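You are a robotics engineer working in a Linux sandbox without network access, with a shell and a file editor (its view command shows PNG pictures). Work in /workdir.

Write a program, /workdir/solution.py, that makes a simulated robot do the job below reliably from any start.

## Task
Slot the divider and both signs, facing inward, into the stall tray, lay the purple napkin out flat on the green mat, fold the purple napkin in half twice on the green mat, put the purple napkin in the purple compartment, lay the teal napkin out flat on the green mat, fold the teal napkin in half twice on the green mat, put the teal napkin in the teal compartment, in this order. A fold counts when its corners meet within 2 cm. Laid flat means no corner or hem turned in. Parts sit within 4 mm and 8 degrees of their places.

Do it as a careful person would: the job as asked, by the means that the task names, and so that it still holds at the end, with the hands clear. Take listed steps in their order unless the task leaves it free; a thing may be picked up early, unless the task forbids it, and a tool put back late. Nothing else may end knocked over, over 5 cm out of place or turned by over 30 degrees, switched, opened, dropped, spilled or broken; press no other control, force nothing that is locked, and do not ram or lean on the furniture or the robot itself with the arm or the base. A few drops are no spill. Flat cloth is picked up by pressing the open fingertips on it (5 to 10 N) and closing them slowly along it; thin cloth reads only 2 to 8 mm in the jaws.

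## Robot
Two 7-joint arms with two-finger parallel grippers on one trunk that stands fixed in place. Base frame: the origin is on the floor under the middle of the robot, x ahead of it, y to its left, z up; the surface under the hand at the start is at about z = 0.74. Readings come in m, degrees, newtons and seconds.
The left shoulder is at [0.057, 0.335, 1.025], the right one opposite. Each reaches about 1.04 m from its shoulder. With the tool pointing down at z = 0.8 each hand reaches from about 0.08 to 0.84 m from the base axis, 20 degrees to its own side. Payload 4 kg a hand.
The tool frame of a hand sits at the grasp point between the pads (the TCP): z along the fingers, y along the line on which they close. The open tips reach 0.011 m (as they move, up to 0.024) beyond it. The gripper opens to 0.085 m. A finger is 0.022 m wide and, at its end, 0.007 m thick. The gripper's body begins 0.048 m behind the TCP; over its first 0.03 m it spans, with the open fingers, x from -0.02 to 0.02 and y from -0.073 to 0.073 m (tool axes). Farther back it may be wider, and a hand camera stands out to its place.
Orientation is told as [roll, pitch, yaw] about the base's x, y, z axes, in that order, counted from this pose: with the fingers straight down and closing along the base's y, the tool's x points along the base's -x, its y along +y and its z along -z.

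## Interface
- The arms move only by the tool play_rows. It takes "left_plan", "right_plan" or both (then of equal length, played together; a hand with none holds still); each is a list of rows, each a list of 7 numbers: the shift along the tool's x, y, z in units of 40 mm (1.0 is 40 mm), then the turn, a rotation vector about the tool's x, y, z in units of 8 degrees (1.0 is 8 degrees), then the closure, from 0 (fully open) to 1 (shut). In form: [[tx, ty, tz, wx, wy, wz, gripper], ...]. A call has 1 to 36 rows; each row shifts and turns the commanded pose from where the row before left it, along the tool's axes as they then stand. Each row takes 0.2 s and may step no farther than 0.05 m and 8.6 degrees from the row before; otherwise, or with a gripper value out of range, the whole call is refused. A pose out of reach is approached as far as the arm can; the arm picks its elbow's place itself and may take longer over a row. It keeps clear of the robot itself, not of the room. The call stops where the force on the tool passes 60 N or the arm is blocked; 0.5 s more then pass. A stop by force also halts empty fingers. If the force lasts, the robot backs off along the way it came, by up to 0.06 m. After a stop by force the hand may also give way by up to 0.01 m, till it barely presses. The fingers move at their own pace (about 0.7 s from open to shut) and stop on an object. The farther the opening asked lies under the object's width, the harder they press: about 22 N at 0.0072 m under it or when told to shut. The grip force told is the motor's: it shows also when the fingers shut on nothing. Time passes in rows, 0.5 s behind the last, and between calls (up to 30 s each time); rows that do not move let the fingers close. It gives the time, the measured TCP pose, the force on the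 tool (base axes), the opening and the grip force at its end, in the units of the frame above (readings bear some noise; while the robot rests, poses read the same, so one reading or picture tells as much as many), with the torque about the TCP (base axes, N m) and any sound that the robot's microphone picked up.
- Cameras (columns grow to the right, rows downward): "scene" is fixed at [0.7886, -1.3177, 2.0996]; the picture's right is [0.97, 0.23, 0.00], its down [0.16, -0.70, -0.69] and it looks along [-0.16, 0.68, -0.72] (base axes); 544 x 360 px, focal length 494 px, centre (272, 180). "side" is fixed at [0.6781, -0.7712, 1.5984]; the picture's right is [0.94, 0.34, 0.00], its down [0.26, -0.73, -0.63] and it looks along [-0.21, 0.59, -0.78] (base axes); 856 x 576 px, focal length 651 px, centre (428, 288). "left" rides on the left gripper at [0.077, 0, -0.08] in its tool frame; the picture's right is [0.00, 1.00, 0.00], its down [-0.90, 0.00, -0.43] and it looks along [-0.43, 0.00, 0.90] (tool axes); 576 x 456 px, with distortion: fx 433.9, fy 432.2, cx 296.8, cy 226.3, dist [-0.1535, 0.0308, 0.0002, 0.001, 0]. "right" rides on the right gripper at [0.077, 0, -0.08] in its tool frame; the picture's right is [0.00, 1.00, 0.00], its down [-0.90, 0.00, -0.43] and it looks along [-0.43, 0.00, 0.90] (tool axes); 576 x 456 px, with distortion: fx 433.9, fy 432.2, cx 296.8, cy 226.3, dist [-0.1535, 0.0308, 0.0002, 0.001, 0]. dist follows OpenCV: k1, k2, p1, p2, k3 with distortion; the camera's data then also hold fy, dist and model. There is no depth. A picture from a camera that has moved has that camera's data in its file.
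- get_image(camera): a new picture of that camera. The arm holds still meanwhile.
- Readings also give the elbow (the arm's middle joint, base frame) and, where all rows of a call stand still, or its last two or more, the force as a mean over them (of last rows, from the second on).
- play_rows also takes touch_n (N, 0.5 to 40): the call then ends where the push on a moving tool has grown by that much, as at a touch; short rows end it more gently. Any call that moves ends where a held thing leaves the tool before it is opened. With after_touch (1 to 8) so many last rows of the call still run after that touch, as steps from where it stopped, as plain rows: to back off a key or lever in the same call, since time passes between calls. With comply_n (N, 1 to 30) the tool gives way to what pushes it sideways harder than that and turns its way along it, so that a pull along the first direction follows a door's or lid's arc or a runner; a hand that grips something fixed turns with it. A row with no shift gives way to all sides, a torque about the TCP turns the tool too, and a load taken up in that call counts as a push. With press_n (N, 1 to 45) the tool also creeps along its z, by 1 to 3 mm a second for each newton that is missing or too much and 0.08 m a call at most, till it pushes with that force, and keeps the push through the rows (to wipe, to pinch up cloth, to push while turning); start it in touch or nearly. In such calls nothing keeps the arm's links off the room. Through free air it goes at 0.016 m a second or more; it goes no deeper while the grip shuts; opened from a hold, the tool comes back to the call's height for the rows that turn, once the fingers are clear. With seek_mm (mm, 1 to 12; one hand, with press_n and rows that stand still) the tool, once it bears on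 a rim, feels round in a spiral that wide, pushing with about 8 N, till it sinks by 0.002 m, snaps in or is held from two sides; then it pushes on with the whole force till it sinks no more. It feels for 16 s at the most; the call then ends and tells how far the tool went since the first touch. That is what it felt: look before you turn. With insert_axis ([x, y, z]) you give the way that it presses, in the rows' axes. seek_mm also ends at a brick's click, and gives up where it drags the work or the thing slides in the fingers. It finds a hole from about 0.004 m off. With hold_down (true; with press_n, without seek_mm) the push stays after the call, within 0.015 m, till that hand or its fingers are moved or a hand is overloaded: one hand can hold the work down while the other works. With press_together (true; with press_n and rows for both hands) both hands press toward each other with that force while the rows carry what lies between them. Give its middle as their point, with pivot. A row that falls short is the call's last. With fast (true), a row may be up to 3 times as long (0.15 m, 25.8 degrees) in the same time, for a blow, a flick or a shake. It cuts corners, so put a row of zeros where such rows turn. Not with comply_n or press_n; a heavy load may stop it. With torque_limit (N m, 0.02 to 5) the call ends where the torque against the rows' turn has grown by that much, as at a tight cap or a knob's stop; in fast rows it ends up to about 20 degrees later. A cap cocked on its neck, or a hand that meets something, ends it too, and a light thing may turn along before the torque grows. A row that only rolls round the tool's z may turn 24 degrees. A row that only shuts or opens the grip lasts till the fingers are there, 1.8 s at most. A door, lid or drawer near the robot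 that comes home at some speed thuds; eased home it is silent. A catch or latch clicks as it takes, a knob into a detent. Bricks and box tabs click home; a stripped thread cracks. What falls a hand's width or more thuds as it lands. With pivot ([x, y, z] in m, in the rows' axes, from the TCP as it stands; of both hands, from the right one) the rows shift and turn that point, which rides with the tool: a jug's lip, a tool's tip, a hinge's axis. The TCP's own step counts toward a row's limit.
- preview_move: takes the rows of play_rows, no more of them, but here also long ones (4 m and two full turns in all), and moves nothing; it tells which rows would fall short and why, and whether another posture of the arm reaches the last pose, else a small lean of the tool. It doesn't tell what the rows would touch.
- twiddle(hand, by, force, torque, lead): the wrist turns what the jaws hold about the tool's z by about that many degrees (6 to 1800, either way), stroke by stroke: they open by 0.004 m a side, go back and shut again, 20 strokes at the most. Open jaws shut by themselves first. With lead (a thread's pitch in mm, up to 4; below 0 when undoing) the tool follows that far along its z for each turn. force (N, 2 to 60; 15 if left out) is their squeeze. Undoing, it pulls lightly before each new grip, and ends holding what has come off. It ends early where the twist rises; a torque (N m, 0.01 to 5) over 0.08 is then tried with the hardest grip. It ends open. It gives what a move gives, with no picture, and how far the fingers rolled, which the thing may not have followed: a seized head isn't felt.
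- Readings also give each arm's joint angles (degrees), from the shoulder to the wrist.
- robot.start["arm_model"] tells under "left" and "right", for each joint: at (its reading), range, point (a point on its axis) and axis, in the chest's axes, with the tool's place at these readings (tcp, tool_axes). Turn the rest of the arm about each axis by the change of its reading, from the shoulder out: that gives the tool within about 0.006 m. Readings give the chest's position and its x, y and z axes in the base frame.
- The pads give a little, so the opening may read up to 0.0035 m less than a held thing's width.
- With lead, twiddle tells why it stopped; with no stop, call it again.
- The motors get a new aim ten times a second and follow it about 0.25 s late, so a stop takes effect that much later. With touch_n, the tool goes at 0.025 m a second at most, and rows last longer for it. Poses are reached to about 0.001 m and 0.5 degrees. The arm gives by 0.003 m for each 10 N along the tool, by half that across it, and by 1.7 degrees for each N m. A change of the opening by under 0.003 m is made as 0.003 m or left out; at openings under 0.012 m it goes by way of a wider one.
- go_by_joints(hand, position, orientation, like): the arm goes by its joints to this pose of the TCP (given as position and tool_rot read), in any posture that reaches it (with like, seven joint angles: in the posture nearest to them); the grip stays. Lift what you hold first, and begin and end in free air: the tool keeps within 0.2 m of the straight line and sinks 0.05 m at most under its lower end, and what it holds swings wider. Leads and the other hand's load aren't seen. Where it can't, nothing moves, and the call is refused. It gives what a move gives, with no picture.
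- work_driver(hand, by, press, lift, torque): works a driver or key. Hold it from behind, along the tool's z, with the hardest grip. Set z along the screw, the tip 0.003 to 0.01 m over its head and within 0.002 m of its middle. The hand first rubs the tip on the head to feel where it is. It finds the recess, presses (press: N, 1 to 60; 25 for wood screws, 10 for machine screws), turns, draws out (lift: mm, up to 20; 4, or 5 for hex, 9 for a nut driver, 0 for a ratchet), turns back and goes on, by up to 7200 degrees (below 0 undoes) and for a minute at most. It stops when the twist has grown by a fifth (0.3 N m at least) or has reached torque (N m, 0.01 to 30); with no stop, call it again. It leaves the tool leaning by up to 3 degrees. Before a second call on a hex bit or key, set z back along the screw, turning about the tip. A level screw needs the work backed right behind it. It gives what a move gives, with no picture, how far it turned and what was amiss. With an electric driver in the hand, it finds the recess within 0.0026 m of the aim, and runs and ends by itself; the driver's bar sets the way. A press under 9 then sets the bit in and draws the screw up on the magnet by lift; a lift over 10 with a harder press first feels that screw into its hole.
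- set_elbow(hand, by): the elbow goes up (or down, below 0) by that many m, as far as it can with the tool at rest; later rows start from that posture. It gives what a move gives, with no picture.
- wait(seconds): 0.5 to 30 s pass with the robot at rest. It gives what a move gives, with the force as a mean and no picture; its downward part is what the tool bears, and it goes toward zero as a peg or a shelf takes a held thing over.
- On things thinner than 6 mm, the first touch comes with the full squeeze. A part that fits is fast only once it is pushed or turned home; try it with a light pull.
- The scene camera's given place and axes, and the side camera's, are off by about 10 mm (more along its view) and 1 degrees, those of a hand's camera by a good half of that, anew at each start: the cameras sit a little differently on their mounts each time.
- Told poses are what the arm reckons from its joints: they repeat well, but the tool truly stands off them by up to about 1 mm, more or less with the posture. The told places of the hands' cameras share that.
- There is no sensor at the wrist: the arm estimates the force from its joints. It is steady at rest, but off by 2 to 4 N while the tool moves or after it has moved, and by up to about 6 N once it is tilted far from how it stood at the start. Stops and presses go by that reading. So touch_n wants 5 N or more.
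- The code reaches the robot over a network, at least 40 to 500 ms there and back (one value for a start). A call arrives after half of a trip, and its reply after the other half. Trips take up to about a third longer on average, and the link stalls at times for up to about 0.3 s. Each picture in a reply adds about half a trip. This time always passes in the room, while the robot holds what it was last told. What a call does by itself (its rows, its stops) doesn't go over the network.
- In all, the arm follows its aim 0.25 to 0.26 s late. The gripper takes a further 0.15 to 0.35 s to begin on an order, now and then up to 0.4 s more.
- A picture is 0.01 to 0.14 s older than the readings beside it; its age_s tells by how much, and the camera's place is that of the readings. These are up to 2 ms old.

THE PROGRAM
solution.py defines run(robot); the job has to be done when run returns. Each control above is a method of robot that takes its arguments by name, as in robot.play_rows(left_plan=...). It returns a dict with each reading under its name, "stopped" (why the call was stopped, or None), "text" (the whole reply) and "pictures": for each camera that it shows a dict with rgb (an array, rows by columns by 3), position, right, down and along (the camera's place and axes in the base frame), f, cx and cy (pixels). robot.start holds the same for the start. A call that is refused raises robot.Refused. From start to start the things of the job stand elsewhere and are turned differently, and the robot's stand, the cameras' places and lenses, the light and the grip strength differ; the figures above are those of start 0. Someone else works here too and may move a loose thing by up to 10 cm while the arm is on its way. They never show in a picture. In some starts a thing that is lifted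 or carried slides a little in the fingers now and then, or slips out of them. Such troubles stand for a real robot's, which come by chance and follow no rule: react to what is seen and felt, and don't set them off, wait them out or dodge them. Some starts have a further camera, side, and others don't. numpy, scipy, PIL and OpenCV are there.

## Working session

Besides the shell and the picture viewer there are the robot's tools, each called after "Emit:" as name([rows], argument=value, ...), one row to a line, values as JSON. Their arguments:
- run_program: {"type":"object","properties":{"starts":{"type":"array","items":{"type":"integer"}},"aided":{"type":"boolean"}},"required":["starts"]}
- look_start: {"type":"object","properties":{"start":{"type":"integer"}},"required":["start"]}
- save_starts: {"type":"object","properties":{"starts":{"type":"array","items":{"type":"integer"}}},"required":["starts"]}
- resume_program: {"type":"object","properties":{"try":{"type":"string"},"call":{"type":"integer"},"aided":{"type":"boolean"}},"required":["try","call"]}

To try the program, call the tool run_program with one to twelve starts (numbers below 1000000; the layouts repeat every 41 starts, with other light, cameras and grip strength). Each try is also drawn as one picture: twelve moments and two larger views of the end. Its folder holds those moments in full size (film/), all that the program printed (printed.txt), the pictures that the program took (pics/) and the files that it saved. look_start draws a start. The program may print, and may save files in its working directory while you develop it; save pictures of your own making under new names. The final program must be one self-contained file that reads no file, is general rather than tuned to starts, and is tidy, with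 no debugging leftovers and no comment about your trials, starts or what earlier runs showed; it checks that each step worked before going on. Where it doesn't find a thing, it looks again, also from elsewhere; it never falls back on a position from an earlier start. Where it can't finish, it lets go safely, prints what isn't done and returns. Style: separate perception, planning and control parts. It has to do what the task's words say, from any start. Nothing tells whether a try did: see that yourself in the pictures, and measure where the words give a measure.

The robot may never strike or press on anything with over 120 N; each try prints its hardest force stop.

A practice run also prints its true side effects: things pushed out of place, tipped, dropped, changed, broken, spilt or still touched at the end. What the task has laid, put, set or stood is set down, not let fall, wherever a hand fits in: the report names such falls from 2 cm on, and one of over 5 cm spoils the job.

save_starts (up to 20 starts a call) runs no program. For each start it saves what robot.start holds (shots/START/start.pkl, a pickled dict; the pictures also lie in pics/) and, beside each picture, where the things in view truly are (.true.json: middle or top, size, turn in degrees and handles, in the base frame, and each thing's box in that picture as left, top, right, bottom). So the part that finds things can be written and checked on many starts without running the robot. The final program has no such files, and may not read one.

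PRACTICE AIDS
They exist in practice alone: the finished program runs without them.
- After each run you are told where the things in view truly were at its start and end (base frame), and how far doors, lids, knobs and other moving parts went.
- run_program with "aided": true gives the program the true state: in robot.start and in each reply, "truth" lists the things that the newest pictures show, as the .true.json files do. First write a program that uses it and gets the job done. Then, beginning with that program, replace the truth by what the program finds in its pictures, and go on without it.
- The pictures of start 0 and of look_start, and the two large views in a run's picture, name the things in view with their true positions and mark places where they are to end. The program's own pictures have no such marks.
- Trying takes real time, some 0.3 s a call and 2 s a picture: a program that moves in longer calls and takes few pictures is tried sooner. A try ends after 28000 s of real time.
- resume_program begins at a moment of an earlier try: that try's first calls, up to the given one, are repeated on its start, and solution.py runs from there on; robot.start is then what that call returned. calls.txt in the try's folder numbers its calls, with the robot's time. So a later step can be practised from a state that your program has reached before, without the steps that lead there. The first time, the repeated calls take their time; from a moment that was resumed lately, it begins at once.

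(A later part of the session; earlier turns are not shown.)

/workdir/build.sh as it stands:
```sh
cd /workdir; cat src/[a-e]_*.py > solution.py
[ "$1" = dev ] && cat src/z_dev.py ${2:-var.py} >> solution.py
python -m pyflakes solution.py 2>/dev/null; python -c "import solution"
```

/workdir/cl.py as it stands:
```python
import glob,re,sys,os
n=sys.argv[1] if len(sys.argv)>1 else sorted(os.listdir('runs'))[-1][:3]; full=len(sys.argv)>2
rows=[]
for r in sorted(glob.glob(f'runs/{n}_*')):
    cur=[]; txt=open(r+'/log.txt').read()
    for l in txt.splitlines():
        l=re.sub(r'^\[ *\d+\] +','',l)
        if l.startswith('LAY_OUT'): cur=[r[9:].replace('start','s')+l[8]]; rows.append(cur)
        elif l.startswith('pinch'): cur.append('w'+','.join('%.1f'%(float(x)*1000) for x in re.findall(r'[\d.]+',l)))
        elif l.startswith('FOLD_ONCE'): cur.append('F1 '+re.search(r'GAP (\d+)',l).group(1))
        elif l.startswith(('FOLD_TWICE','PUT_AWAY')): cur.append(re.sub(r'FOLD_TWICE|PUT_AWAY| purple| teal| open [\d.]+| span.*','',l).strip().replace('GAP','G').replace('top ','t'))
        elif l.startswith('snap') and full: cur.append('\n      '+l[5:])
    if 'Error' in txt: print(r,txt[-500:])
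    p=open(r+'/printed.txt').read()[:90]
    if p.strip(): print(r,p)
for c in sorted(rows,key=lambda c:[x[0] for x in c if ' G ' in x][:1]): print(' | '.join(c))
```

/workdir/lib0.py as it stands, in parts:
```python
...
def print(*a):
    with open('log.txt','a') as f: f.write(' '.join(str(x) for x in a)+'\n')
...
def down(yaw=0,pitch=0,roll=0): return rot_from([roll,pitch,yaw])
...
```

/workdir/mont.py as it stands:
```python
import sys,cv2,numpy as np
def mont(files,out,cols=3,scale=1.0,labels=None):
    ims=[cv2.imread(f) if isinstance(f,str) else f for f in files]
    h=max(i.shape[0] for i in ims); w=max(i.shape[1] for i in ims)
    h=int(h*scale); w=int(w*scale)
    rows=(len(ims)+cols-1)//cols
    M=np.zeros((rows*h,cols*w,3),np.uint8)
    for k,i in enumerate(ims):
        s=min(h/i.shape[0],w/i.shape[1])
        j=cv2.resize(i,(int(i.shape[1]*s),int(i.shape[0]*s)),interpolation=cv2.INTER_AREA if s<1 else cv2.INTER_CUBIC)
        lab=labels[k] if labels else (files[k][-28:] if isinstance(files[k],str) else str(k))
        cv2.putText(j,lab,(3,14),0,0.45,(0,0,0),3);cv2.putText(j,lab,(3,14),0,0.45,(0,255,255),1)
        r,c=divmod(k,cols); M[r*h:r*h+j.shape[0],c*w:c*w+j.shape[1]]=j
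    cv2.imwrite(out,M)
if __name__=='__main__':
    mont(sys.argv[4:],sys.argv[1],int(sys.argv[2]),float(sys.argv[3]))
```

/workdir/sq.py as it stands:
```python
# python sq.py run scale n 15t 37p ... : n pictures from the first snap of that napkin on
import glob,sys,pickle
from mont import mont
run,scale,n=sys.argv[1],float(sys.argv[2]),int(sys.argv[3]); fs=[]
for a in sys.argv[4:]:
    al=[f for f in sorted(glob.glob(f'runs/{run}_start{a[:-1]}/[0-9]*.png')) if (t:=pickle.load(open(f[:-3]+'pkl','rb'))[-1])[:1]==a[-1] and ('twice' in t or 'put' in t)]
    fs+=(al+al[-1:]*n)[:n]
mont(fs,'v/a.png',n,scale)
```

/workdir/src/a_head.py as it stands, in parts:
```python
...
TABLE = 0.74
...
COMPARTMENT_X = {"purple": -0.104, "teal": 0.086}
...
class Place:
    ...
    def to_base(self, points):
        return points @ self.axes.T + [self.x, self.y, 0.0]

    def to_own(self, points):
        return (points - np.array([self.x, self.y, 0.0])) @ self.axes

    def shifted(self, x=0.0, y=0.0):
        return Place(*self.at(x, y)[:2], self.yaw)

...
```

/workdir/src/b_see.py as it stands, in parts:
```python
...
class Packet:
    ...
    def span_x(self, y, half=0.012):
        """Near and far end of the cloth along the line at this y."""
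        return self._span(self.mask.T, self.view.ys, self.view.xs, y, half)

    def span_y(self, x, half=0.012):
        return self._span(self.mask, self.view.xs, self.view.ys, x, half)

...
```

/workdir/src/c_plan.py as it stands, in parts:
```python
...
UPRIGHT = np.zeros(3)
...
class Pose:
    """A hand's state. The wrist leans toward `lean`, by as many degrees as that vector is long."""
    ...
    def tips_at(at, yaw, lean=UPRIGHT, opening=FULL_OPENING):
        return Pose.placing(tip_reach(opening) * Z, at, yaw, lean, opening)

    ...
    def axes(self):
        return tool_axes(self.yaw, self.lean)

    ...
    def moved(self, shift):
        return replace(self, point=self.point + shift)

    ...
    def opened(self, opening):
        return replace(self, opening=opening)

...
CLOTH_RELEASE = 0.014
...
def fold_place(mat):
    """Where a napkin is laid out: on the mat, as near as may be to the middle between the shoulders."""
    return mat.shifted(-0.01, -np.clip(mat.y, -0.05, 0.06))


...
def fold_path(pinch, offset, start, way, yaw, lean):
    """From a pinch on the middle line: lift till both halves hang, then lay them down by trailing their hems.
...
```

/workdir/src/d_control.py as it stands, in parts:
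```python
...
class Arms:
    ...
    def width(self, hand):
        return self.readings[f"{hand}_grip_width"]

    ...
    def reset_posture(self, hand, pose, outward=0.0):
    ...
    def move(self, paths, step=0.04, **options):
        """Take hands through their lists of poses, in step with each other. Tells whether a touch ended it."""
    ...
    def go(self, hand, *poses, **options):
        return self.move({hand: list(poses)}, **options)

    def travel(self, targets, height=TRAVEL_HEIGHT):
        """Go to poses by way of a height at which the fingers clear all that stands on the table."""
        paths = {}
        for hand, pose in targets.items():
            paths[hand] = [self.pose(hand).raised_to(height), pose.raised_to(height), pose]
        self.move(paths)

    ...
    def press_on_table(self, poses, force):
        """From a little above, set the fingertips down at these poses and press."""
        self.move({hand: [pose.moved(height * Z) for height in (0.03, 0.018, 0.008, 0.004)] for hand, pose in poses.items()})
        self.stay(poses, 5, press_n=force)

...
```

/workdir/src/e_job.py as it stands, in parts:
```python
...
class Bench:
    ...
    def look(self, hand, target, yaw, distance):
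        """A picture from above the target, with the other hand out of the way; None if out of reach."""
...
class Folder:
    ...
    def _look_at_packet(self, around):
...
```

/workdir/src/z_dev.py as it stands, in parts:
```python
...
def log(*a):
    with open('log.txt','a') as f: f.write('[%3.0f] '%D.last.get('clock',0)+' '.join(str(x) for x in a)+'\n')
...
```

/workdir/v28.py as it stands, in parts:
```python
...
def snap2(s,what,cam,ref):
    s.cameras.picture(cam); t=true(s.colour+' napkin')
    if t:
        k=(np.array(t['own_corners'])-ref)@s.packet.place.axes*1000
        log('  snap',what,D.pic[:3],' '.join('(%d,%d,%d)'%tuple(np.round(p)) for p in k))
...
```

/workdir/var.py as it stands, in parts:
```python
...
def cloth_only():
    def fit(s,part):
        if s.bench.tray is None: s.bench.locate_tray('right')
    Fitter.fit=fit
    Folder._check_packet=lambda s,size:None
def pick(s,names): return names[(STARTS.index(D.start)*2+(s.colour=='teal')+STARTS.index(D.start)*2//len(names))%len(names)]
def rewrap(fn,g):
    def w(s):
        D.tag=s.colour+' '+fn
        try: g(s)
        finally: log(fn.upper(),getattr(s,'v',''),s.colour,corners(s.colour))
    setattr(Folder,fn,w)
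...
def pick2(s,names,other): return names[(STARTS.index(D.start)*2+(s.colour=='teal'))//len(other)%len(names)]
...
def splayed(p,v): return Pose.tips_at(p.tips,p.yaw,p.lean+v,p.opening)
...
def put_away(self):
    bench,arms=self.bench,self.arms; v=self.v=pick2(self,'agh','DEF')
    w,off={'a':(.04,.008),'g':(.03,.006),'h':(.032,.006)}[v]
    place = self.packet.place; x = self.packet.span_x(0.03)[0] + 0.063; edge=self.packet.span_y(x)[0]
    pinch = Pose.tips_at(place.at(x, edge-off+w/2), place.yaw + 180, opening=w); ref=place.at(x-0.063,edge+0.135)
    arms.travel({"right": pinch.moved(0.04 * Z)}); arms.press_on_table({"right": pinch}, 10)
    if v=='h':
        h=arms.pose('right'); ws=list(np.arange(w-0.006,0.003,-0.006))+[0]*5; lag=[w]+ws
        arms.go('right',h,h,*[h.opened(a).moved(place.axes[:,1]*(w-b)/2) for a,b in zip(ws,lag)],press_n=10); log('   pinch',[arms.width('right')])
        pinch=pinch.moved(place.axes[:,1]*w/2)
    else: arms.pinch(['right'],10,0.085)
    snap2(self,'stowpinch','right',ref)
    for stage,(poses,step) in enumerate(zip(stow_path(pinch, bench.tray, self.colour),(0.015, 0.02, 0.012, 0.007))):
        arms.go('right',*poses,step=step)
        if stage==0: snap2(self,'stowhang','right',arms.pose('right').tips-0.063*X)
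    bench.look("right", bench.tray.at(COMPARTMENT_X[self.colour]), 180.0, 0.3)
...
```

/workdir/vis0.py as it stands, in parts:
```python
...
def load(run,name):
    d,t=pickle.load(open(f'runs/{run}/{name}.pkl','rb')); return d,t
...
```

```bash
cd /workdir && python cl.py 029; echo; python cl.py 030; echo; python cl.py 025
```

```text
runs/029_start18 Stopped: the right hand does not get to where it is sent. Not done: fold the purple napkin
runs/029_start2 Stopped: the folded purple napkin cannot be made out. Not done: fold the purple napkin in 
runs/029_start8 Stopped: the left hand does not get to where it is sent. Not done: fold the teal napkin in
s1p | w2.0,2.0 | F1 6 | w2.0,2.5 | A (-2,-1,1) (-5,-10,0) (3,4,0) (4,8,0) t30 G 21 | w2.0 | b (-12,-16,7) (4,-1,5) (6,6,5) (0,10,5) t30 G 30
s13p | w1.6,1.6 | F1 1 | w2.0,2.9 | A (0,-3,2) (-5,-7,0) (1,6,1) (3,2,1) t26 G 15 | w1.6 | b (-1,-8,7) (-7,-3,5) (2,11,5) (6,1,6) t52 G 20
s37t | w1.9,1.9 | F1 5 | w1.9,2.9 | A (-5,-1,1) (-1,-7,0) (4,6,0) (3,3,0) t20 G 15 | w1.9 | b (-6,0,6) (4,-3,5) (1,2,6) (1,2,6) t25 G 10
s4t | w1.5,1.5 | F1 1 | w2.5,2.8 | A (0,1,1) (-4,-9,0) (3,6,0) (1,1,1) t15 G 17 | w1.9 | b (-2,-1,6) (-1,-7,5) (3,6,5) (0,2,6) t32 G 13
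s6p | w1.6,1.6 | F1 5 | w2.3,2.1 | A (0,0,2) (1,1,0) (4,5,0) (-5,-5,1) t13 G 14 | w3.2 | b (1,-5,11) (0,4,5) (2,9,5) (-3,-9,6) t21 G 19
s7t | w1.7,1.7 | F1 1 | w1.9,2.9 | A (-4,-2,1) (0,-7,0) (6,8,0) (-2,0,1) t31 G 17 | w1.9 | b (-7,-6,6) (-5,-7,5) (11,10,5) (1,3,6) t32 G 25
s1t | w2.0,2.0 | F1 6 | w2.0,3.1 | B (0,2,2) (7,-13,0) (-5,5,0) (-2,6,2) t20 G 22 | w2.0 | b (-6,-2,19) (12,-10,13) (-5,5,18) (-2,5,21) t29 G 24
s13t | w1.6,1.6 | F1 1 | w2.3,2.0 | B (-6,2,2) (3,-4,0) (7,3,1) (-5,0,1) t12 G 14 | w2.0 | b (-7,-2,7) (6,0,5) (5,1,6) (-4,0,6) t26 G 13
s18p | w1.6,3.2 | F1 4 | B (0,139,1) (3,-140,1) (0,-140,0) (-3,139,0) t12 G 4
s3p | w1.5,1.5 | F1 3 | w2.5,2.0 | B (0,-2,2) (-9,-9,1) (0,4,0) (8,5,1) t26 G 23 | w2.0 | b (-2,-5,7) (-5,-4,6) (-1,4,6) (9,5,6) t24 G 17
s6t | w1.6,2.1 | F1 2 | w3.2,2.8 | B (-6,-3,2) (4,-1,0) (4,2,0) (-2,1,0) t15 G 12 | w2.3 | b (-6,-6,8) (4,2,5) (0,1,5) (0,3,5) t23 G 13
s8p | w1.4,3.2 | F1 1 | w2.2,2.9 | B (-12,-7,1) (-7,-7,0) (4,3,0) (14,12,0) t28 G 33 | w2.2 | b (-20,-21,5) (-6,-4,5) (3,7,5) (24,18,5) t35 G 60
s15p | w1.6,2.0 | F1 5 | w2.0,2.7 | C (-13,-1,20) (-7,-1,0) (15,1,1) (5,2,21) t44 G 34 | w2.0 | b (-44,-34,8) (-39,-24,5) (-3,26,43) (88,31,41) t56 G 152
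s2p | w2.0,2.0 | F1 3 | w1.6,1.6 | C (-47,-3,5) (-40,-3,0) (-19,5,22) (106,2,28) t30 G 155
s3t | w1.5,1.5 | F1 1 | w1.5,1.5 | C (2,2,1) (-1,-6,0) (0,2,0) (1,1,1) t18 G 9 | w2.0 | b (-13,-11,5) (-1,-3,6) (8,12,5) (5,2,7) t40 G 32
s5p | w1.6,2.4 | F1 4 | w2.0,2.0 | C (-29,-3,10) (-30,-2,0) (-9,4,14) (68,1,0) t36 G 99 | w1.6 | b (-66,-31,5) (-55,-21,5) (-1,37,74) (123,16,34) t74 G 198
s8t | w1.4,1.4 | F1 1 | w2.2,2.2 | C (-15,19,14) (-14,-28,13) (0,-40,0) (29,49,0) t155 G 94
s15t | w1.6,1.6 | F1 1 | w1.6,2.7 | D (-3,2,1) (0,-5,0) (4,1,1) (-2,2,1) t16 G 9 | w2.4 | b (-9,-4,7) (9,1,5) (3,2,6) (-2,0,6) t26 G 20
s37p | w1.9,1.9 | F1 4 | w1.9,2.4 | D (-2,0,1) (-4,-5,0) (1,2,1) (6,3,1) t19 G 14 | w1.9 | b (-4,-2,5) (2,0,5) (-1,1,6) (2,2,6) t23 G 8
s4p | w1.9,1.5 | F1 4 | w1.9,1.9 | D (3,0,2) (-3,-2,0) (-1,2,1) (2,0,1) t17 G 7 | w1.9 | b (-2,-5,7) (2,3,5) (-6,3,6) (6,0,6) t26 G 12
s5t | w2.0,1.6 | F1 1 | w2.4,2.0 | D (-3,2,1) (1,-4,0) (2,-2,1) (-1,4,1) t16 G 8 | w2.4 | b (-5,0,7) (3,-2,5) (1,-2,6) (1,6,6) t25 G 9
s7p | w1.7,1.7 | F1 3 | w1.7,1.9 | D (2,0,2) (-3,-3,0) (-3,3,0) (3,0,2) t16 G 8 | w1.9 | b (-1,-6,9) (0,0,5) (-4,4,5) (6,0,8) t26 G 12

runs/030_start13 Stopped: the teal napkin does not stay in place. Not done: fold the teal napkin in half; f
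runs/030_start18 Stopped: it found no way there; nothing moved. Not done: fold the teal napkin in half agai
s13t
s13t
s13t
s13t | F1 272
s1p | w2.0,2.0 | F1 2 | w1.7,2.8 | D (-8,-9,1) (-14,-12,1) (14,15,0) (8,5,2) t35 G 40 | w2.0 | a (-14,-21,5) (-3,1,5) (10,16,5) (6,4,8) t35 G 44
s13p | w1.6,2.0 | F1 4 | w2.0,2.0 | D (-12,-5,2) (-12,-15,0) (6,8,0) (17,12,0) t30 G 41 | w0.7 | h (-32,2,0) (-19,-49,0) (22,21,0) (31,23,2) t63 G 89
s15p | w2.0,1.6 | F1 4 | w1.6,2.4 | D (-6,2,0) (0,-8,0) (8,1,0) (-3,4,0) t16 G 15 | w2.0 | a (-18,-12,5) (11,1,5) (12,7,5) (-4,4,5) t30 G 36
s18t | w2.0,2.0 | F1 1 | D (0,140,1) (0,-139,1) (1,-140,0) (-1,139,0) t9 G 1
s2t | w1.6,2.0 | F1 3 | w1.6,2.0 | D (-3,-2,2) (-2,-4,0) (1,3,1) (4,3,1) t27 G 10 | w1.6 | g (-12,-9,12) (-9,0,8) (5,4,43) (15,4,43) t60 G 44
s3t | w1.5,1.5 | F1 6 | w1.5,3.2 | D (1,7,1) (-1,-7,0) (4,3,1) (-5,-3,1) t11 G 15 | w1.5 | g (-19,-21,7) (-6,-16,5) (17,21,5) (7,17,5) t37 G 56
s37t | w1.6,1.6 | F1 2 | w1.9,2.9 | D (0,2,1) (-3,-5,0) (-2,-2,0) (5,4,1) t14 G 12 | w1.6 | g (-4,-6,6) (0,0,5) (-2,0,6) (6,6,6) t26 G 17
s4t | w1.9,1.5 | F1 3 | w1.9,1.9 | D (-6,0,1) (5,-1,0) (7,3,0) (-5,-2,1) t19 G 14 | w1.9 | h (-9,-1,6) (10,2,5) (5,3,6) (-6,-3,5) t29 G 20
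s8p | w1.4,1.4 | F1 6 | w1.4,4.7 | D (2,4,1) (-5,-12,0) (3,4,0) (-1,4,1) t26 G 19 | w2.2 | g (-5,-4,7) (1,-6,5) (4,5,6) (0,4,6) t27 G 14
s1t | w1.7,2.0 | F1 2 | w1.7,2.8 | E (-10,-6,1) (-9,-15,0) (8,10,0) (10,11,0) t31 G 32 | w1.7 | a (-22,-26,8) (-8,-16,5) (13,22,5) (16,20,6) t39 G 60
s15t | w1.6,1.6 | F1 1 | w1.6,2.4 | E (-24,-5,7) (-30,-26,0) (20,4,0) (34,26,0) t32 G 83 | w1.6 | a (-45,-48,24) (-25,-43,21) (-20,30,75) (92,62,52) t75 G 179
s5p | w2.0,2.0 | F1 3 | w2.0,2.8 | E (0,2,1) (2,-3,0) (0,2,1) (-2,0,1) t13 G 6 | w2.0 | h (-4,-4,6) (7,1,5) (0,3,5) (-3,-1,5) t25 G 13
s6p | w1.6,1.6 | F1 3 | w1.6,2.1 | E (-10,-8,6) (-15,-14,0) (4,8,8) (21,14,9) t24 G 47 | w1.6 | a (-46,-29,5) (-32,-12,5) (33,22,47) (45,21,50) t50 G 114
s7p | w1.7,1.9 | F1 3 | w1.9,2.4 | E (-1,0,2) (-3,-5,0) (4,6,0) (0,-1,1) t19 G 13 | w1.7 | g (-24,-17,5) (-15,-8,5) (21,13,30) (18,12,29) t34 G 60
s8t | w1.4,1.4 | F1 3 | w1.4,2.9 | E (0,4,1) (-3,-12,0) (4,2,0) (0,6,1) t20 G 19 | w2.2 | h (-8,-4,6) (2,-6,5) (6,5,5) (-1,5,6) t27 G 18
s18p | w1.6,2.0 | F1 7 | w1.6,2.0 | F (-27,-18,1) (-14,-18,0) (17,13,0) (22,22,6) t34 G 64 | w1.6 | a (-29,-24,5) (-12,-20,5) (18,27,33) (25,18,46) t46 G 80
s2p | w1.6,1.6 | F1 1 | w3.1,2.0 | F (-2,1,1) (-2,-8,0) (2,2,0) (3,5,0) t25 G 15 | w2.0 | a (-9,-5,6) (5,-2,5) (2,2,5) (2,5,5) t30 G 15
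s3p | w2.0,1.5 | F1 1 | w2.0,1.5 | F (-47,-21,0) (-43,-18,0) (31,28,0) (58,11,10) t58 G 111 | w1.5 | g (-69,-65,22) (-54,-40,5) (112,70,66) (10,34,33) t67 G 103
s37p | w1.6,1.6 | F1 2 | w1.9,1.9 | F (1,4,4) (0,-6,0) (-2,0,0) (0,2,0) t15 G 11 | w1.6 | g (-1,-5,6) (2,-9,5) (0,7,5) (0,7,6) t39 G 16
s4p | w1.5,1.5 | F1 3 | w1.9,1.5 | F (-1,0,2) (-2,-6,0) (1,2,0) (2,2,1) t22 G 9 | w1.5 | h (-17,-17,6) (-10,-10,5) (11,16,17) (17,11,24) t52 G 48
s5t | w1.6,1.6 | F1 2 | w1.6,2.8 | F (-1,3,2) (2,-6,0) (0,2,0) (-1,1,1) t14 G 10 | w2.0 | a (-5,1,6) (8,-2,5) (0,0,5) (-2,1,6) t21 G 14
s6t | w2.1,2.1 | F1 3 | w1.6,2.1 | F (1,3,1) (-2,-7,0) (0,2,1) (1,2,1) t16 G 10 | w2.1 | a (-12,-7,5) (3,-4,5) (4,7,6) (5,5,6) t38 G 21
s7t | w1.7,1.7 | F1 1 | w1.9,2.4 | F (-2,0,1) (-1,-7,0) (1,3,0) (1,4,1) t27 G 12 | w1.9 | g (-11,-9,5) (6,0,5) (2,4,6) (1,5,6) t29 G 20

s0p | w2.0,2.0 | F1 2 | w3.7 | A (-7,-6,1) (-3,-3,0) (5,4,1) (5,5,1) t29 G 17 | w1.7 | (-24,-16,5) (11,-10,5) (6,12,6) (6,14,8) t43 G 43
s11t | w1.6,2.0 | F1 5 | w1.6 | A (-30,-5,10) (-19,-3,8) (-21,-50,3) (73,58,9) t46 G 144 | w1.6 | (-43,-54,6) (-26,-42,5) (-18,38,22) (88,59,37) t64 G 177
s14p | w2.2,2.2 | F1 1 | w2.2 | A (-30,9,10) (-24,9,13) (-5,-46,2) (59,25,19) t70 G 98 | w1.4 | (-53,-45,17) (-42,-21,6) (2,54,14) (94,11,79) t79 G 170
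s17t | w2.1,1.5 | F1 1 | w2.1 | A (-3,0,2) (-2,-7,0) (2,2,1) (3,5,1) t20 G 14 | w1.5 | (-5,-3,7) (1,-3,5) (1,1,6) (2,6,6) t24 G 12
s20p | w2.0,2.0 | F1 2 | w1.5 | A (-10,-7,0) (-1,-3,0) (10,7,1) (2,2,0) t24 G 25 | w2.7 | (-14,-16,8) (-3,-8,5) (12,14,8) (4,9,9) t36 G 41
s23t | w1.5,1.5 | F1 4 | w1.5 | A (0,2,2) (4,-5,0) (-2,1,1) (-1,3,1) t24 G 10 | w1.5 | (-2,-2,6) (7,0,5) (-3,0,6) (-2,0,6) t26 G 11
s0t | w1.7,1.7 | F1 1 | w5.1 | B (2,2,2) (-2,-6,0) (-3,0,0) (4,3,0) t26 G 12 | w2.7 | (2,1,7) (-1,-3,5) (-7,-1,6) (5,4,6) t31 G 14
s10p | w1.6,1.6 | F1 5 | w3.2 | B (-20,-7,0) (25,3,1) (3,4,0) (-8,0,0) t27 G 47 | w2.0 | (-15,-9,5) (20,8,6) (0,3,5) (-3,-2,6) t34 G 39
s14t | w1.4,2.2 | F1 8 | w2.5 | B (4,3,2) (0,-5,0) (-3,1,1) (0,1,1) t29 G 10 | w3.6 | (6,2,7) (-1,-3,5) (-8,-1,6) (2,1,6) t31 G 15
s19p | w1.9,1.9 | F1 1 | w2.3 | B (-2,-1,2) (-1,-2,0) (1,2,0) (1,2,1) t21 G 6 | w2.3 | (-4,-5,7) (0,0,5) (-2,1,6) (6,4,6) t26 G 14
s20t | w1.5,1.5 | F1 8 | w2.4 | B (3,0,2) (1,-2,0) (-3,1,1) (-1,1,1) t26 G 6 | w2.0 | (-1,-6,7) (4,1,5) (-4,1,6) (1,3,6) t27 G 10
s22p | w1.7,1.7 | F1 2 | w3.6 | B (-5,-5,11) (3,-1,0) (-2,0,1) (5,5,1) t26 G 18 | w3.1 | (-5,-6,17) (2,0,5) (-3,0,6) (7,7,6) t29 G 22
s10t | w1.6,1.6 | F1 4 | w2.0 | C (-2,0,1) (0,-4,0) (3,5,1) (-1,0,1) t28 G 10 | w2.0 | (-14,-17,5) (1,-12,5) (7,17,5) (6,13,6) t41 G 40
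s12p | w1.7,2.0 | F1 3 | w2.0 | C (-6,-2,1) (0,-5,0) (9,6,1) (-2,1,1) t28 G 18 | w2.0 | (-10,-10,6) (-4,-11,5) (8,12,5) (6,10,6) t35 G 29
s19t | w1.9,1.5 | F1 2 | w1.9 | C (-8,-5,1) (8,0,0) (5,5,1) (-4,-1,1) t32 G 17 | w1.5 | (-17,-14,6) (-1,-9,6) (11,12,16) (7,10,17) t61 G 40
s21p | w1.6,1.6 | F1 4 | w2.3 | C (-5,-2,1) (2,-2,0) (8,6,0) (-4,-1,1) t29 G 17 | w2.0 | (-4,-3,7) (2,-2,5) (3,5,5) (0,0,6) t34 G 12
s22t | w2.0,2.8 | F1 3 | w2.5 | C (-1,0,1) (6,-3,0) (-1,2,1) (-3,0,1) t21 G 10 | w2.0 | (-3,-1,7) (10,0,5) (-4,2,7) (-3,-2,7) t31 G 14
s9p | w1.6,1.6 | F1 2 | w1.9 | C (-3,-1,2) (5,-2,0) (-1,3,1) (0,1,1) t26 G 9 | w1.9 | (-5,-3,7) (7,-1,5) (-4,3,6) (1,1,6) t29 G 13
s11p | w2.0,1.6 | F1 1 | w2.0 | D (-8,-3,1) (-3,-9,0) (-8,-4,0) (20,18,1) t44 G 37 | w2.4 | (-12,-8,20) (2,-11,16) (-10,-7,16) (20,25,11) t48 G 48
s12t | w1.7,2.0 | F1 3 | w2.9 | D (-2,-3,1) (0,1,0) (0,3,0) (1,-1,1) t21 G 7 | w2.3 | (-2,-6,7) (-1,4,5) (0,4,6) (5,-1,6) t26 G 11
s17p | w1.5,2.1 | F1 2 | w2.1 | D (-1,-2,1) (-7,-6,1) (5,10,0) (3,-1,1) t24 G 20 | w2.7 | (-4,-13,7) (8,13,5) (-5,5,5) (0,-5,6) t39 G 30
s21t | w2.3,1.6 | F1 4 | w4.4 | D (-2,-5,2) (2,-3,0) (2,14,0) (-2,-4,2) t27 G 20 | w2.9 | (-2,-6,7) (2,-2,5) (0,15,5) (-1,-5,7) t29 G 22
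s23p | w1.5,1.5 | F1 5 | w1.9 | D (2,-2,2) (-1,0,0) (0,4,0) (0,-2,2) t18 G 7 | w1.5 | (0,-7,8) (0,4,5) (-1,5,6) (1,-2,7) t30 G 12
s9t | w1.9,1.6 | F1 1 | w2.4 | D (-9,-7,2) (1,0,1) (4,9,2) (4,-1,2) t36 G 21 | w1.9 | (-5,-11,6) (0,3,5) (-3,7,6) (10,0,6) t38 G 19
```

```bash
cd /workdir && cat v29.py v28.py | cut -c1-260; python - <<'E'
import pickle,glob
f=sorted(glob.glob('runs/030_start1/0*snap2.pkl'))[0]
d=pickle.load(open(f,'rb'))
for t in d[1]:
    if 'napkin' in t['name']: print(t)
E
```

```text
STARTS=[1,2,3,4,5,6,7,8,13,15,18,37]
def fold_twice(self):
    v=self.v=pick(self,'ABCD'); f=12
    pk=self.packet; place, mat, arms = pk.place, self.bench.mat, self.arms
    near,far=pk.span_x(0.0); ex,ey=place.axes[:,0],place.axes[:,1]
    cfg={'left':(near+0.018,0.0,-7),'right':(far-0.022,180.0,7)}; H=list(cfg)
    ys={'left':np.mean(pk.span_y(near+0.014,0.008))+SECOND_BIAS,'right':np.mean(pk.span_y(far-0.03,0.008))+SECOND_BIAS}
    W={'A':(.057,.057),'B':(.057,.057),'C':(.030,.030),'D':(.030,.057)}[v]; W=dict(zip(H,W))
    def at(h,z=0.0,o=None):
        x,yaw,sp=cfg[h]; return Pose.tips_at(place.at(x,ys[h],TABLE+z),place.yaw+yaw,sp*ex,W[h] if o is None else o)
    for h in H[::-1]: arms.travel({h:at(h,0.12).moved(ex*0.04*np.sign(cfg[h][2]))})
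    arms.move({h:[at(h,0.05)] for h in H})
    ref=place.at(near,ys['left'])
    if v=='D':
        arms.press_on_table({'right':at('right')},f); p=arms.pose('right'); arms.go('right',p,p,*[p.opened(0.042)]*3,press_n=f)
        arms.press_on_table({'left':at('left')},f); snap2(self,'seed','left',ref)
    else: arms.press_on_table({h:at(h) for h in H},f)
    P={h:arms.pose(h) for h in H}
    lead=3 if v=='B' else 0
    arms.move({'left':[P['left']]*(2+lead)+[P['left'].opened(0.0)]*4,'right':[P['right']]*2+[P['right'].opened(0.042)]*lead+[P['right'].opened(0.0)]*4},press_n=f)
    log('   pinch',[arms.width(h) for h in H])
    snap2(self,'pinched','left',ref)
    goal=fold_place(mat); wm=np.mean(list(W.values())); paths={}
    for h in H:
        x,yaw,sp=cfg[h]; mid=(near+far)/2
        path=fold_path(splayed(at(h,0,wm),-sp*ex),(x-mid)*ex+(ys[h]-ys['left'])*ey,goal.at(0.03,0.12),-ey,place.yaw+yaw,22)
        paths[h]=[[splayed(p,sp*ex) for p in st] for st in path]
    for stage, step in enumerate((0.015, 0.02, 0.012, 0.007, 0.03)):
        arms.move({hand: path[stage] for hand, path in paths.items()}, step=step)
        if stage==1: snap2(self,'hang','left',arms.pose('left').tips-0.018*ex)
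    arms.go('left',arms.pose('left').moved([-0.04,0.2,0.05]))
    self._look_at_packet(goal.shifted(0.03,-0.06))
def variant(robot):
    cloth_only(); rewrap('fold_twice',fold_twice); rewrap('put_away',put_away_b); globals()['EMPTY_WIDTH']=0.0006
STARTS=[1,2,3,4,5,6,7,8,13,15,18,37]
def snap2(s,what,cam,ref):
    s.cameras.picture(cam); t=true(s.colour+' napkin')
    if t:
        k=(np.array(t['own_corners'])-ref)@s.packet.place.axes*1000
        log('  snap',what,D.pic[:3],' '.join('(%d,%d,%d)'%tuple(np.round(p)) for p in k))
def fold_twice(self):
    v=self.v=pick(self,'abcdef')
    w,off={'a':(.030,-.001),'b':(.044,-.015),'c':(.044,-.001),'d':(.030,.013),'e':(.044,-.008),'f':(.057,-.014)}[v]; d=w+off
    pk=self.packet; place, mat, arms = pk.place, self.bench.mat, self.arms
    near,far=pk.span_x(-0.11); ex,ey=place.axes[:,0],place.axes[:,1]
    hn,hf=('left','right') if mat.y<0.06 else ('right','left')
    cfg={hn:(near+0.016,0.0 if hn=='left' else 360.0,-7),hf:(far-0.022,180.0,7)}
    if v=='e': hn='right'; cfg={'right':(near+0.055,180.0,0)}
    def pose(h,s,z,lean=0,o=0.0):
        x,yaw,sp=cfg[h]; y0,y1=pk.span_y(x,0.008); S=y1-y0-2*d
        return Pose.tips_at(place.at(x,y0+off+w/2+s*S,TABLE+z),place.yaw+yaw,sp*ex+lean*ey,o)
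    H=list(cfg); R=0.14-d
    for h in H:
        p=pose(h,0,0.12,0,w); arms.travel({h:p.moved(ex*0.04*np.sign(cfg[h][2]))})
    arms.move({h:[pose(h,0,0.05,0,w)] for h in H})
    ref=place.at(near,pk.span_y(near+0.016)[0])
    arms.press_on_table({h:pose(h,0,0,0,w) for h in H},12); arms.pinch(H,12,0.085)
    snap2(self,'pinched',hn,ref)
    arms.move({h:[pose(h,0.01,0.008),pose(h,0.2,0.4*R)] for h in H},step=0.012); snap2(self,'raised',hn,ref)
    arms.move({h:[pose(h,0.5,R-0.015,5),pose(h,0.725,0.68*R,20),pose(h,0.925,0.27*R,30),pose(h,1,0.008,30)] for h in H},step=0.012)
    snap2(self,'laid',hn,ref)
    arms.move({h:[pose(h,1,0.008,30,0.016),pose(h,1,0.008,30,0.016).moved(0.025*ey+0.008*Z)] for h in H},step=0.007)
    arms.move({h:[pose(h,1,0.04,15,0.016).moved(0.035*ey),pose(h,1,0.13,0,0.016).moved(0.03*ey+ex*0.03*np.sign(cfg[h][2]))] for h in H},step=0.03)
    self._look_at_packet(place.shifted(0,0.055))
def variant(robot):
    cloth_only(); rewrap('fold_twice',fold_twice); rewrap('put_away',put_away); globals()['EMPTY_WIDTH']=0.0006
{'name': 'purple napkin', 'centre': [0.409, 0.003, 0.742], 'corners': [[0.345, 0.139, 0.74], [0.35, -0.138, 0.74], [0.482, -0.125, 0.746], [0.479, 0.132, 0.749]], 'top_z': 0.757, 'own_corners': [[0.347, 0.14, 0.741], [0.35, -0.136, 0.741], [0.35, -0.138, 0.74], [0.345, 0.139, 0.74]], 'lies_open': 0.48}
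{'name': 'teal napkin', 'centre': [0.67, 0.29, 0.74], 'corners': [[0.53, 0.43, 0.74], [0.53, 0.15, 0.74], [0.81, 0.15, 0.74], [0.81, 0.43, 0.74]], 'top_z': 0.74, 'own_corners': [[0.53, 0.43, 0.74], [0.53, 0.15, 0.74], [0.81, 0.15, 0.74], [0.81, 0.43, 0.74]], 'lies_open': 1.0}
```

```bash
cd /workdir && python sq.py 030 0.55 3 1p 15t 3p 5p 4p 37p && python -c "
from PIL import Image; print(Image.open('/workdir/v/a.png').size)"
```

```text
(948, 1500)
```

View /workdir/v/a.png

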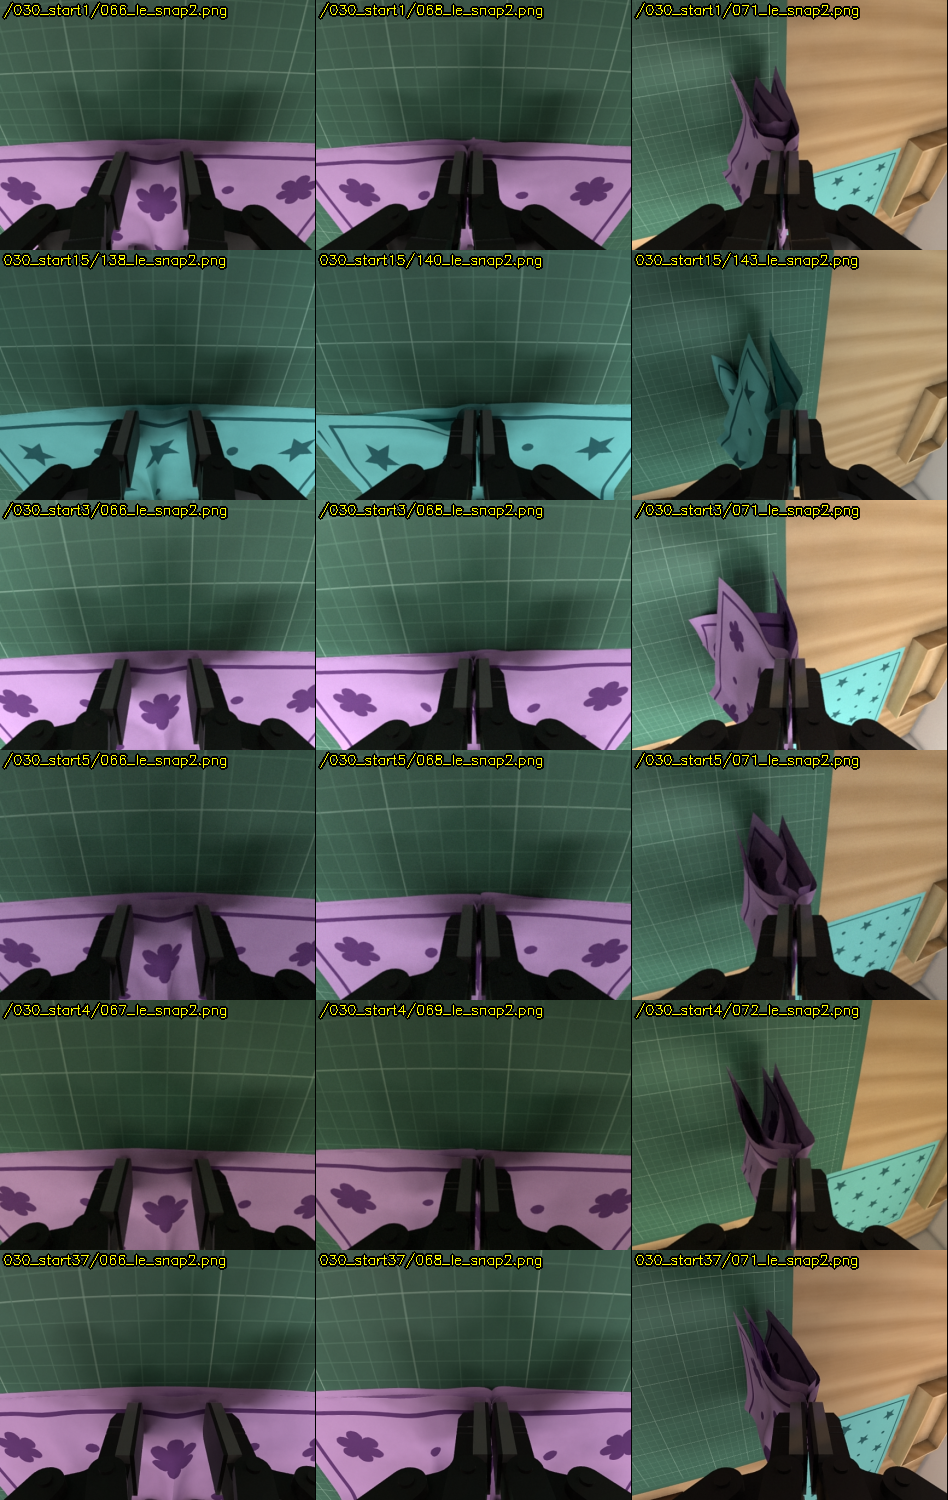

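```bash
cd /workdir && cat > v31.py <<'E'
STARTS=[1,2,3,4,5,6,7,8,13,15,18,37,9,10,11,12,14,16,17,19,20,21,22,23]
def fold_twice(self):
    v=self.v=pick(self,'GHIX'); f=12
    pk=self.packet; place, mat, arms = pk.place, self.bench.mat, self.arms
    near,far=pk.span_x(0.0); ex,ey=place.axes[:,0],place.axes[:,1]
    ys={'left':np.mean(pk.span_y(near+0.014,0.008)),'right':np.mean(pk.span_y(far-0.03,0.008))}
    lift,wh={'G':(.03,.03),'H':(.05,.03),'I':(.04,.044),'X':(0,.03)}[v]; wf=.044 if v=='X' else .03
    S=far-0.021-near; slide=S-np.sqrt(S*S-(lift+0.012)**2) if lift else 0
    cfg={'left':(near+0.017+slide,0.0,-7) if v!='X' else (near+0.014,270.0,0),'right':(far-0.021,180.0,9)}; H=list(cfg); W={'left':wh,'right':wf}
    def at(h,z=0.0,o=None):
        x,yaw,sp=cfg[h]; return Pose.tips_at(place.at(x,ys[h],TABLE+z),place.yaw+yaw,sp*ex,W[h] if o is None else o)
    ref=place.at(near,ys['left'])
    arms.reset_posture('right',replace(at('right',0.19),lean=UPRIGHT).moved(ex*0.03-0.12*ey),25)
    arms.reset_posture('left',replace(at('left',0.19),lean=UPRIGHT).moved(-ex*0.02+0.2*ey),25)
    if v!='X':
        arms.go('right',at('right',0.1),at('right',0.05)); arms.press_on_table({'right':at('right')},f); arms.pinch(['right'],f,0.085)
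        arms.go('right',at('right',lift,0.0),step=0.01)
        arms.go('left',at('left',0.12).moved(-0.03*ex),at('left',0.05)); snap2(self,'seed','left',ref)
        arms.press_on_table({'left':at('left')},f); arms.pinch(['left'],f,0.085)
    else:
        arms.go('left',at('left',0.1),at('left',0.05)); snap2(self,'seed','left',ref); arms.press_on_table({'left':at('left')},f); arms.pinch(['left'],f,0.085)
        cfg['left']=(near+0.014,270.0,-13); arms.go('left',at('left',0.003,0.0))
        arms.go('right',at('right',0.12).moved(0.03*ex),at('right',0.05)); arms.press_on_table({'right':at('right')},f); arms.pinch(['right'],f,0.085)
    snap2(self,'pinched','left',ref)
    goal=fold_place(mat); paths={}; mid=(near+far)/2
    if v!='X': cfg['left']=(near+0.017+0.002,0.0,-7)
    lags={'left':(wh-0.03)*0.4,'right':0.0} if v!='X' else {'left':-0.008,'right':0.006}
    for h in H:
        x,yaw,sp=cfg[h]; lag=lags[h]
        path=fold_path(splayed(at(h,0,0.034),-sp*ex),(x-mid)*ex+(ys[h]-ys['left'])*ey,goal.at(0.0,0.13),-ey,place.yaw+yaw,22)
        for st in range(5):
            for i,p in enumerate(path[st]):
                k=0 if st<2 or (st==2 and i==0) else 0.6 if (st==2 and i==1) else 1
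                path[st][i]=splayed(p,sp*ex).moved(lag*(k*ey-np.sqrt(1-k*k)*Z))
        paths[h]=path
    if lift: arms.move({h:[at(h,lift+0.01,0.0)] for h in H},step=0.012)
    for stage, step in enumerate((0.015, 0.02, 0.012, 0.007, 0.03)):
        arms.move({hand: path[stage] for hand, path in paths.items()}, step=step)
        if stage==1: snap2(self,'hang','left',arms.pose('left').tips-0.018*ex)
    arms.go('left',arms.pose('left').moved([-0.02,0.2,0.05]))
    self._look_at_packet(goal.shifted(0.0,-0.05))
def put_away(self):
    bench,arms=self.bench,self.arms; v=self.v=pick2(self,'lmc','GHIX'); tray=bench.tray; cx=COMPARTMENT_X[self.colour]
    place = self.packet.place; near,far=self.packet.span_x(0.0); x = near + 0.066; edge=self.packet.span_y(x)[0]; ref=place.at(near,edge+0.135)
    if v=='c':
        d=np.array([1,-1,0])/2**.5; w=0.044
        xx=self.packet.span_x(edge+0.03,0.008)[1]; yy=self.packet.span_y(xx-0.03,0.008)[0]
        pinch=Pose.tips_at(place.to_base(np.array([xx,yy,TABLE])-d*(w/2+0.002)),place.yaw+225,opening=w)
    else:
        w,off={'l':(.04,.008),'m':(.036,.006)}[v]
        pinch = Pose.tips_at(place.at(x, edge-off+w/2), place.yaw + 180, opening=w)
    arms.travel({"right": pinch.moved(0.04 * Z)}); arms.press_on_table({"right": pinch}, 10)
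    if v=='m':
        h=arms.pose('right'); ws=list(np.arange(w-0.006,0.003,-0.006))+[0]*5; lag=[w]+ws
        arms.go('right',h,h,*[h.opened(a).moved(place.axes[:,1]*(w-b)/2) for a,b in zip(ws,lag)],press_n=10); log('   pinch',[arms.width('right')])
        pinch=pinch.moved(place.axes[:,1]*w/2)
    else: arms.pinch(['right'],10,0.085)
    snap2(self,'stowpinch','right',ref)
    if v=='c':
        def pose(s,z,o=0.0): return Pose.tips_at(tray.to_base(np.array([cx,0,TABLE+z])+d*s),tray.yaw+225,22*tray.axes@d,o)
        arms.go('right',pinch.opened(0.0).moved(0.06*Z-0.01*d),pinch.opened(0.0).moved(0.225*Z-0.12*d),step=0.015); arms.go('right',pose(-0.17,0.20),step=0.02); snap2(self,'stowhang','right',arms.pose('right').tips)
        arms.go('right',pose(-0.11,0.18),pose(-0.03,0.11),pose(0.045,0.05),pose(0.07,0.014),step=0.012); down=pose(0.07,0.014,CLOTH_RELEASE)
    else:
        def pose(y,z,o=0.0): return Pose.tips_at(tray.at(cx-0.002,y,TABLE+z),tray.yaw+180,-25*tray.axes[:,1],o)
        y0=tray.to_own(pinch.point)[1]
        arms.go('right',pinch.opened(0.0).moved(0.02*Z),pose(0.125,0.06),pose(0.07,0.062),step=0.012); snap2(self,'stowhang','right',arms.pose('right').tips-0.066*X)
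        arms.go('right',pose(0.02,0.045),pose(-0.035,0.03),pose(-0.052,0.014),step=0.012); down=pose(-0.052,0.014,CLOTH_RELEASE)
    arms.go('right',down, down.moved(-0.045 * down.axes[:, 2]),step=0.007)
    bench.look("right", bench.tray.at(COMPARTMENT_X[self.colour]), 180.0, 0.3)
def variant(robot):
    cloth_only(); rewrap('fold_twice',fold_twice); rewrap('put_away',put_away); globals()['EMPTY_WIDTH']=0.0006
E
cat vc.py v31.py > var.py; ./build.sh dev
```

```text
(no output)
```

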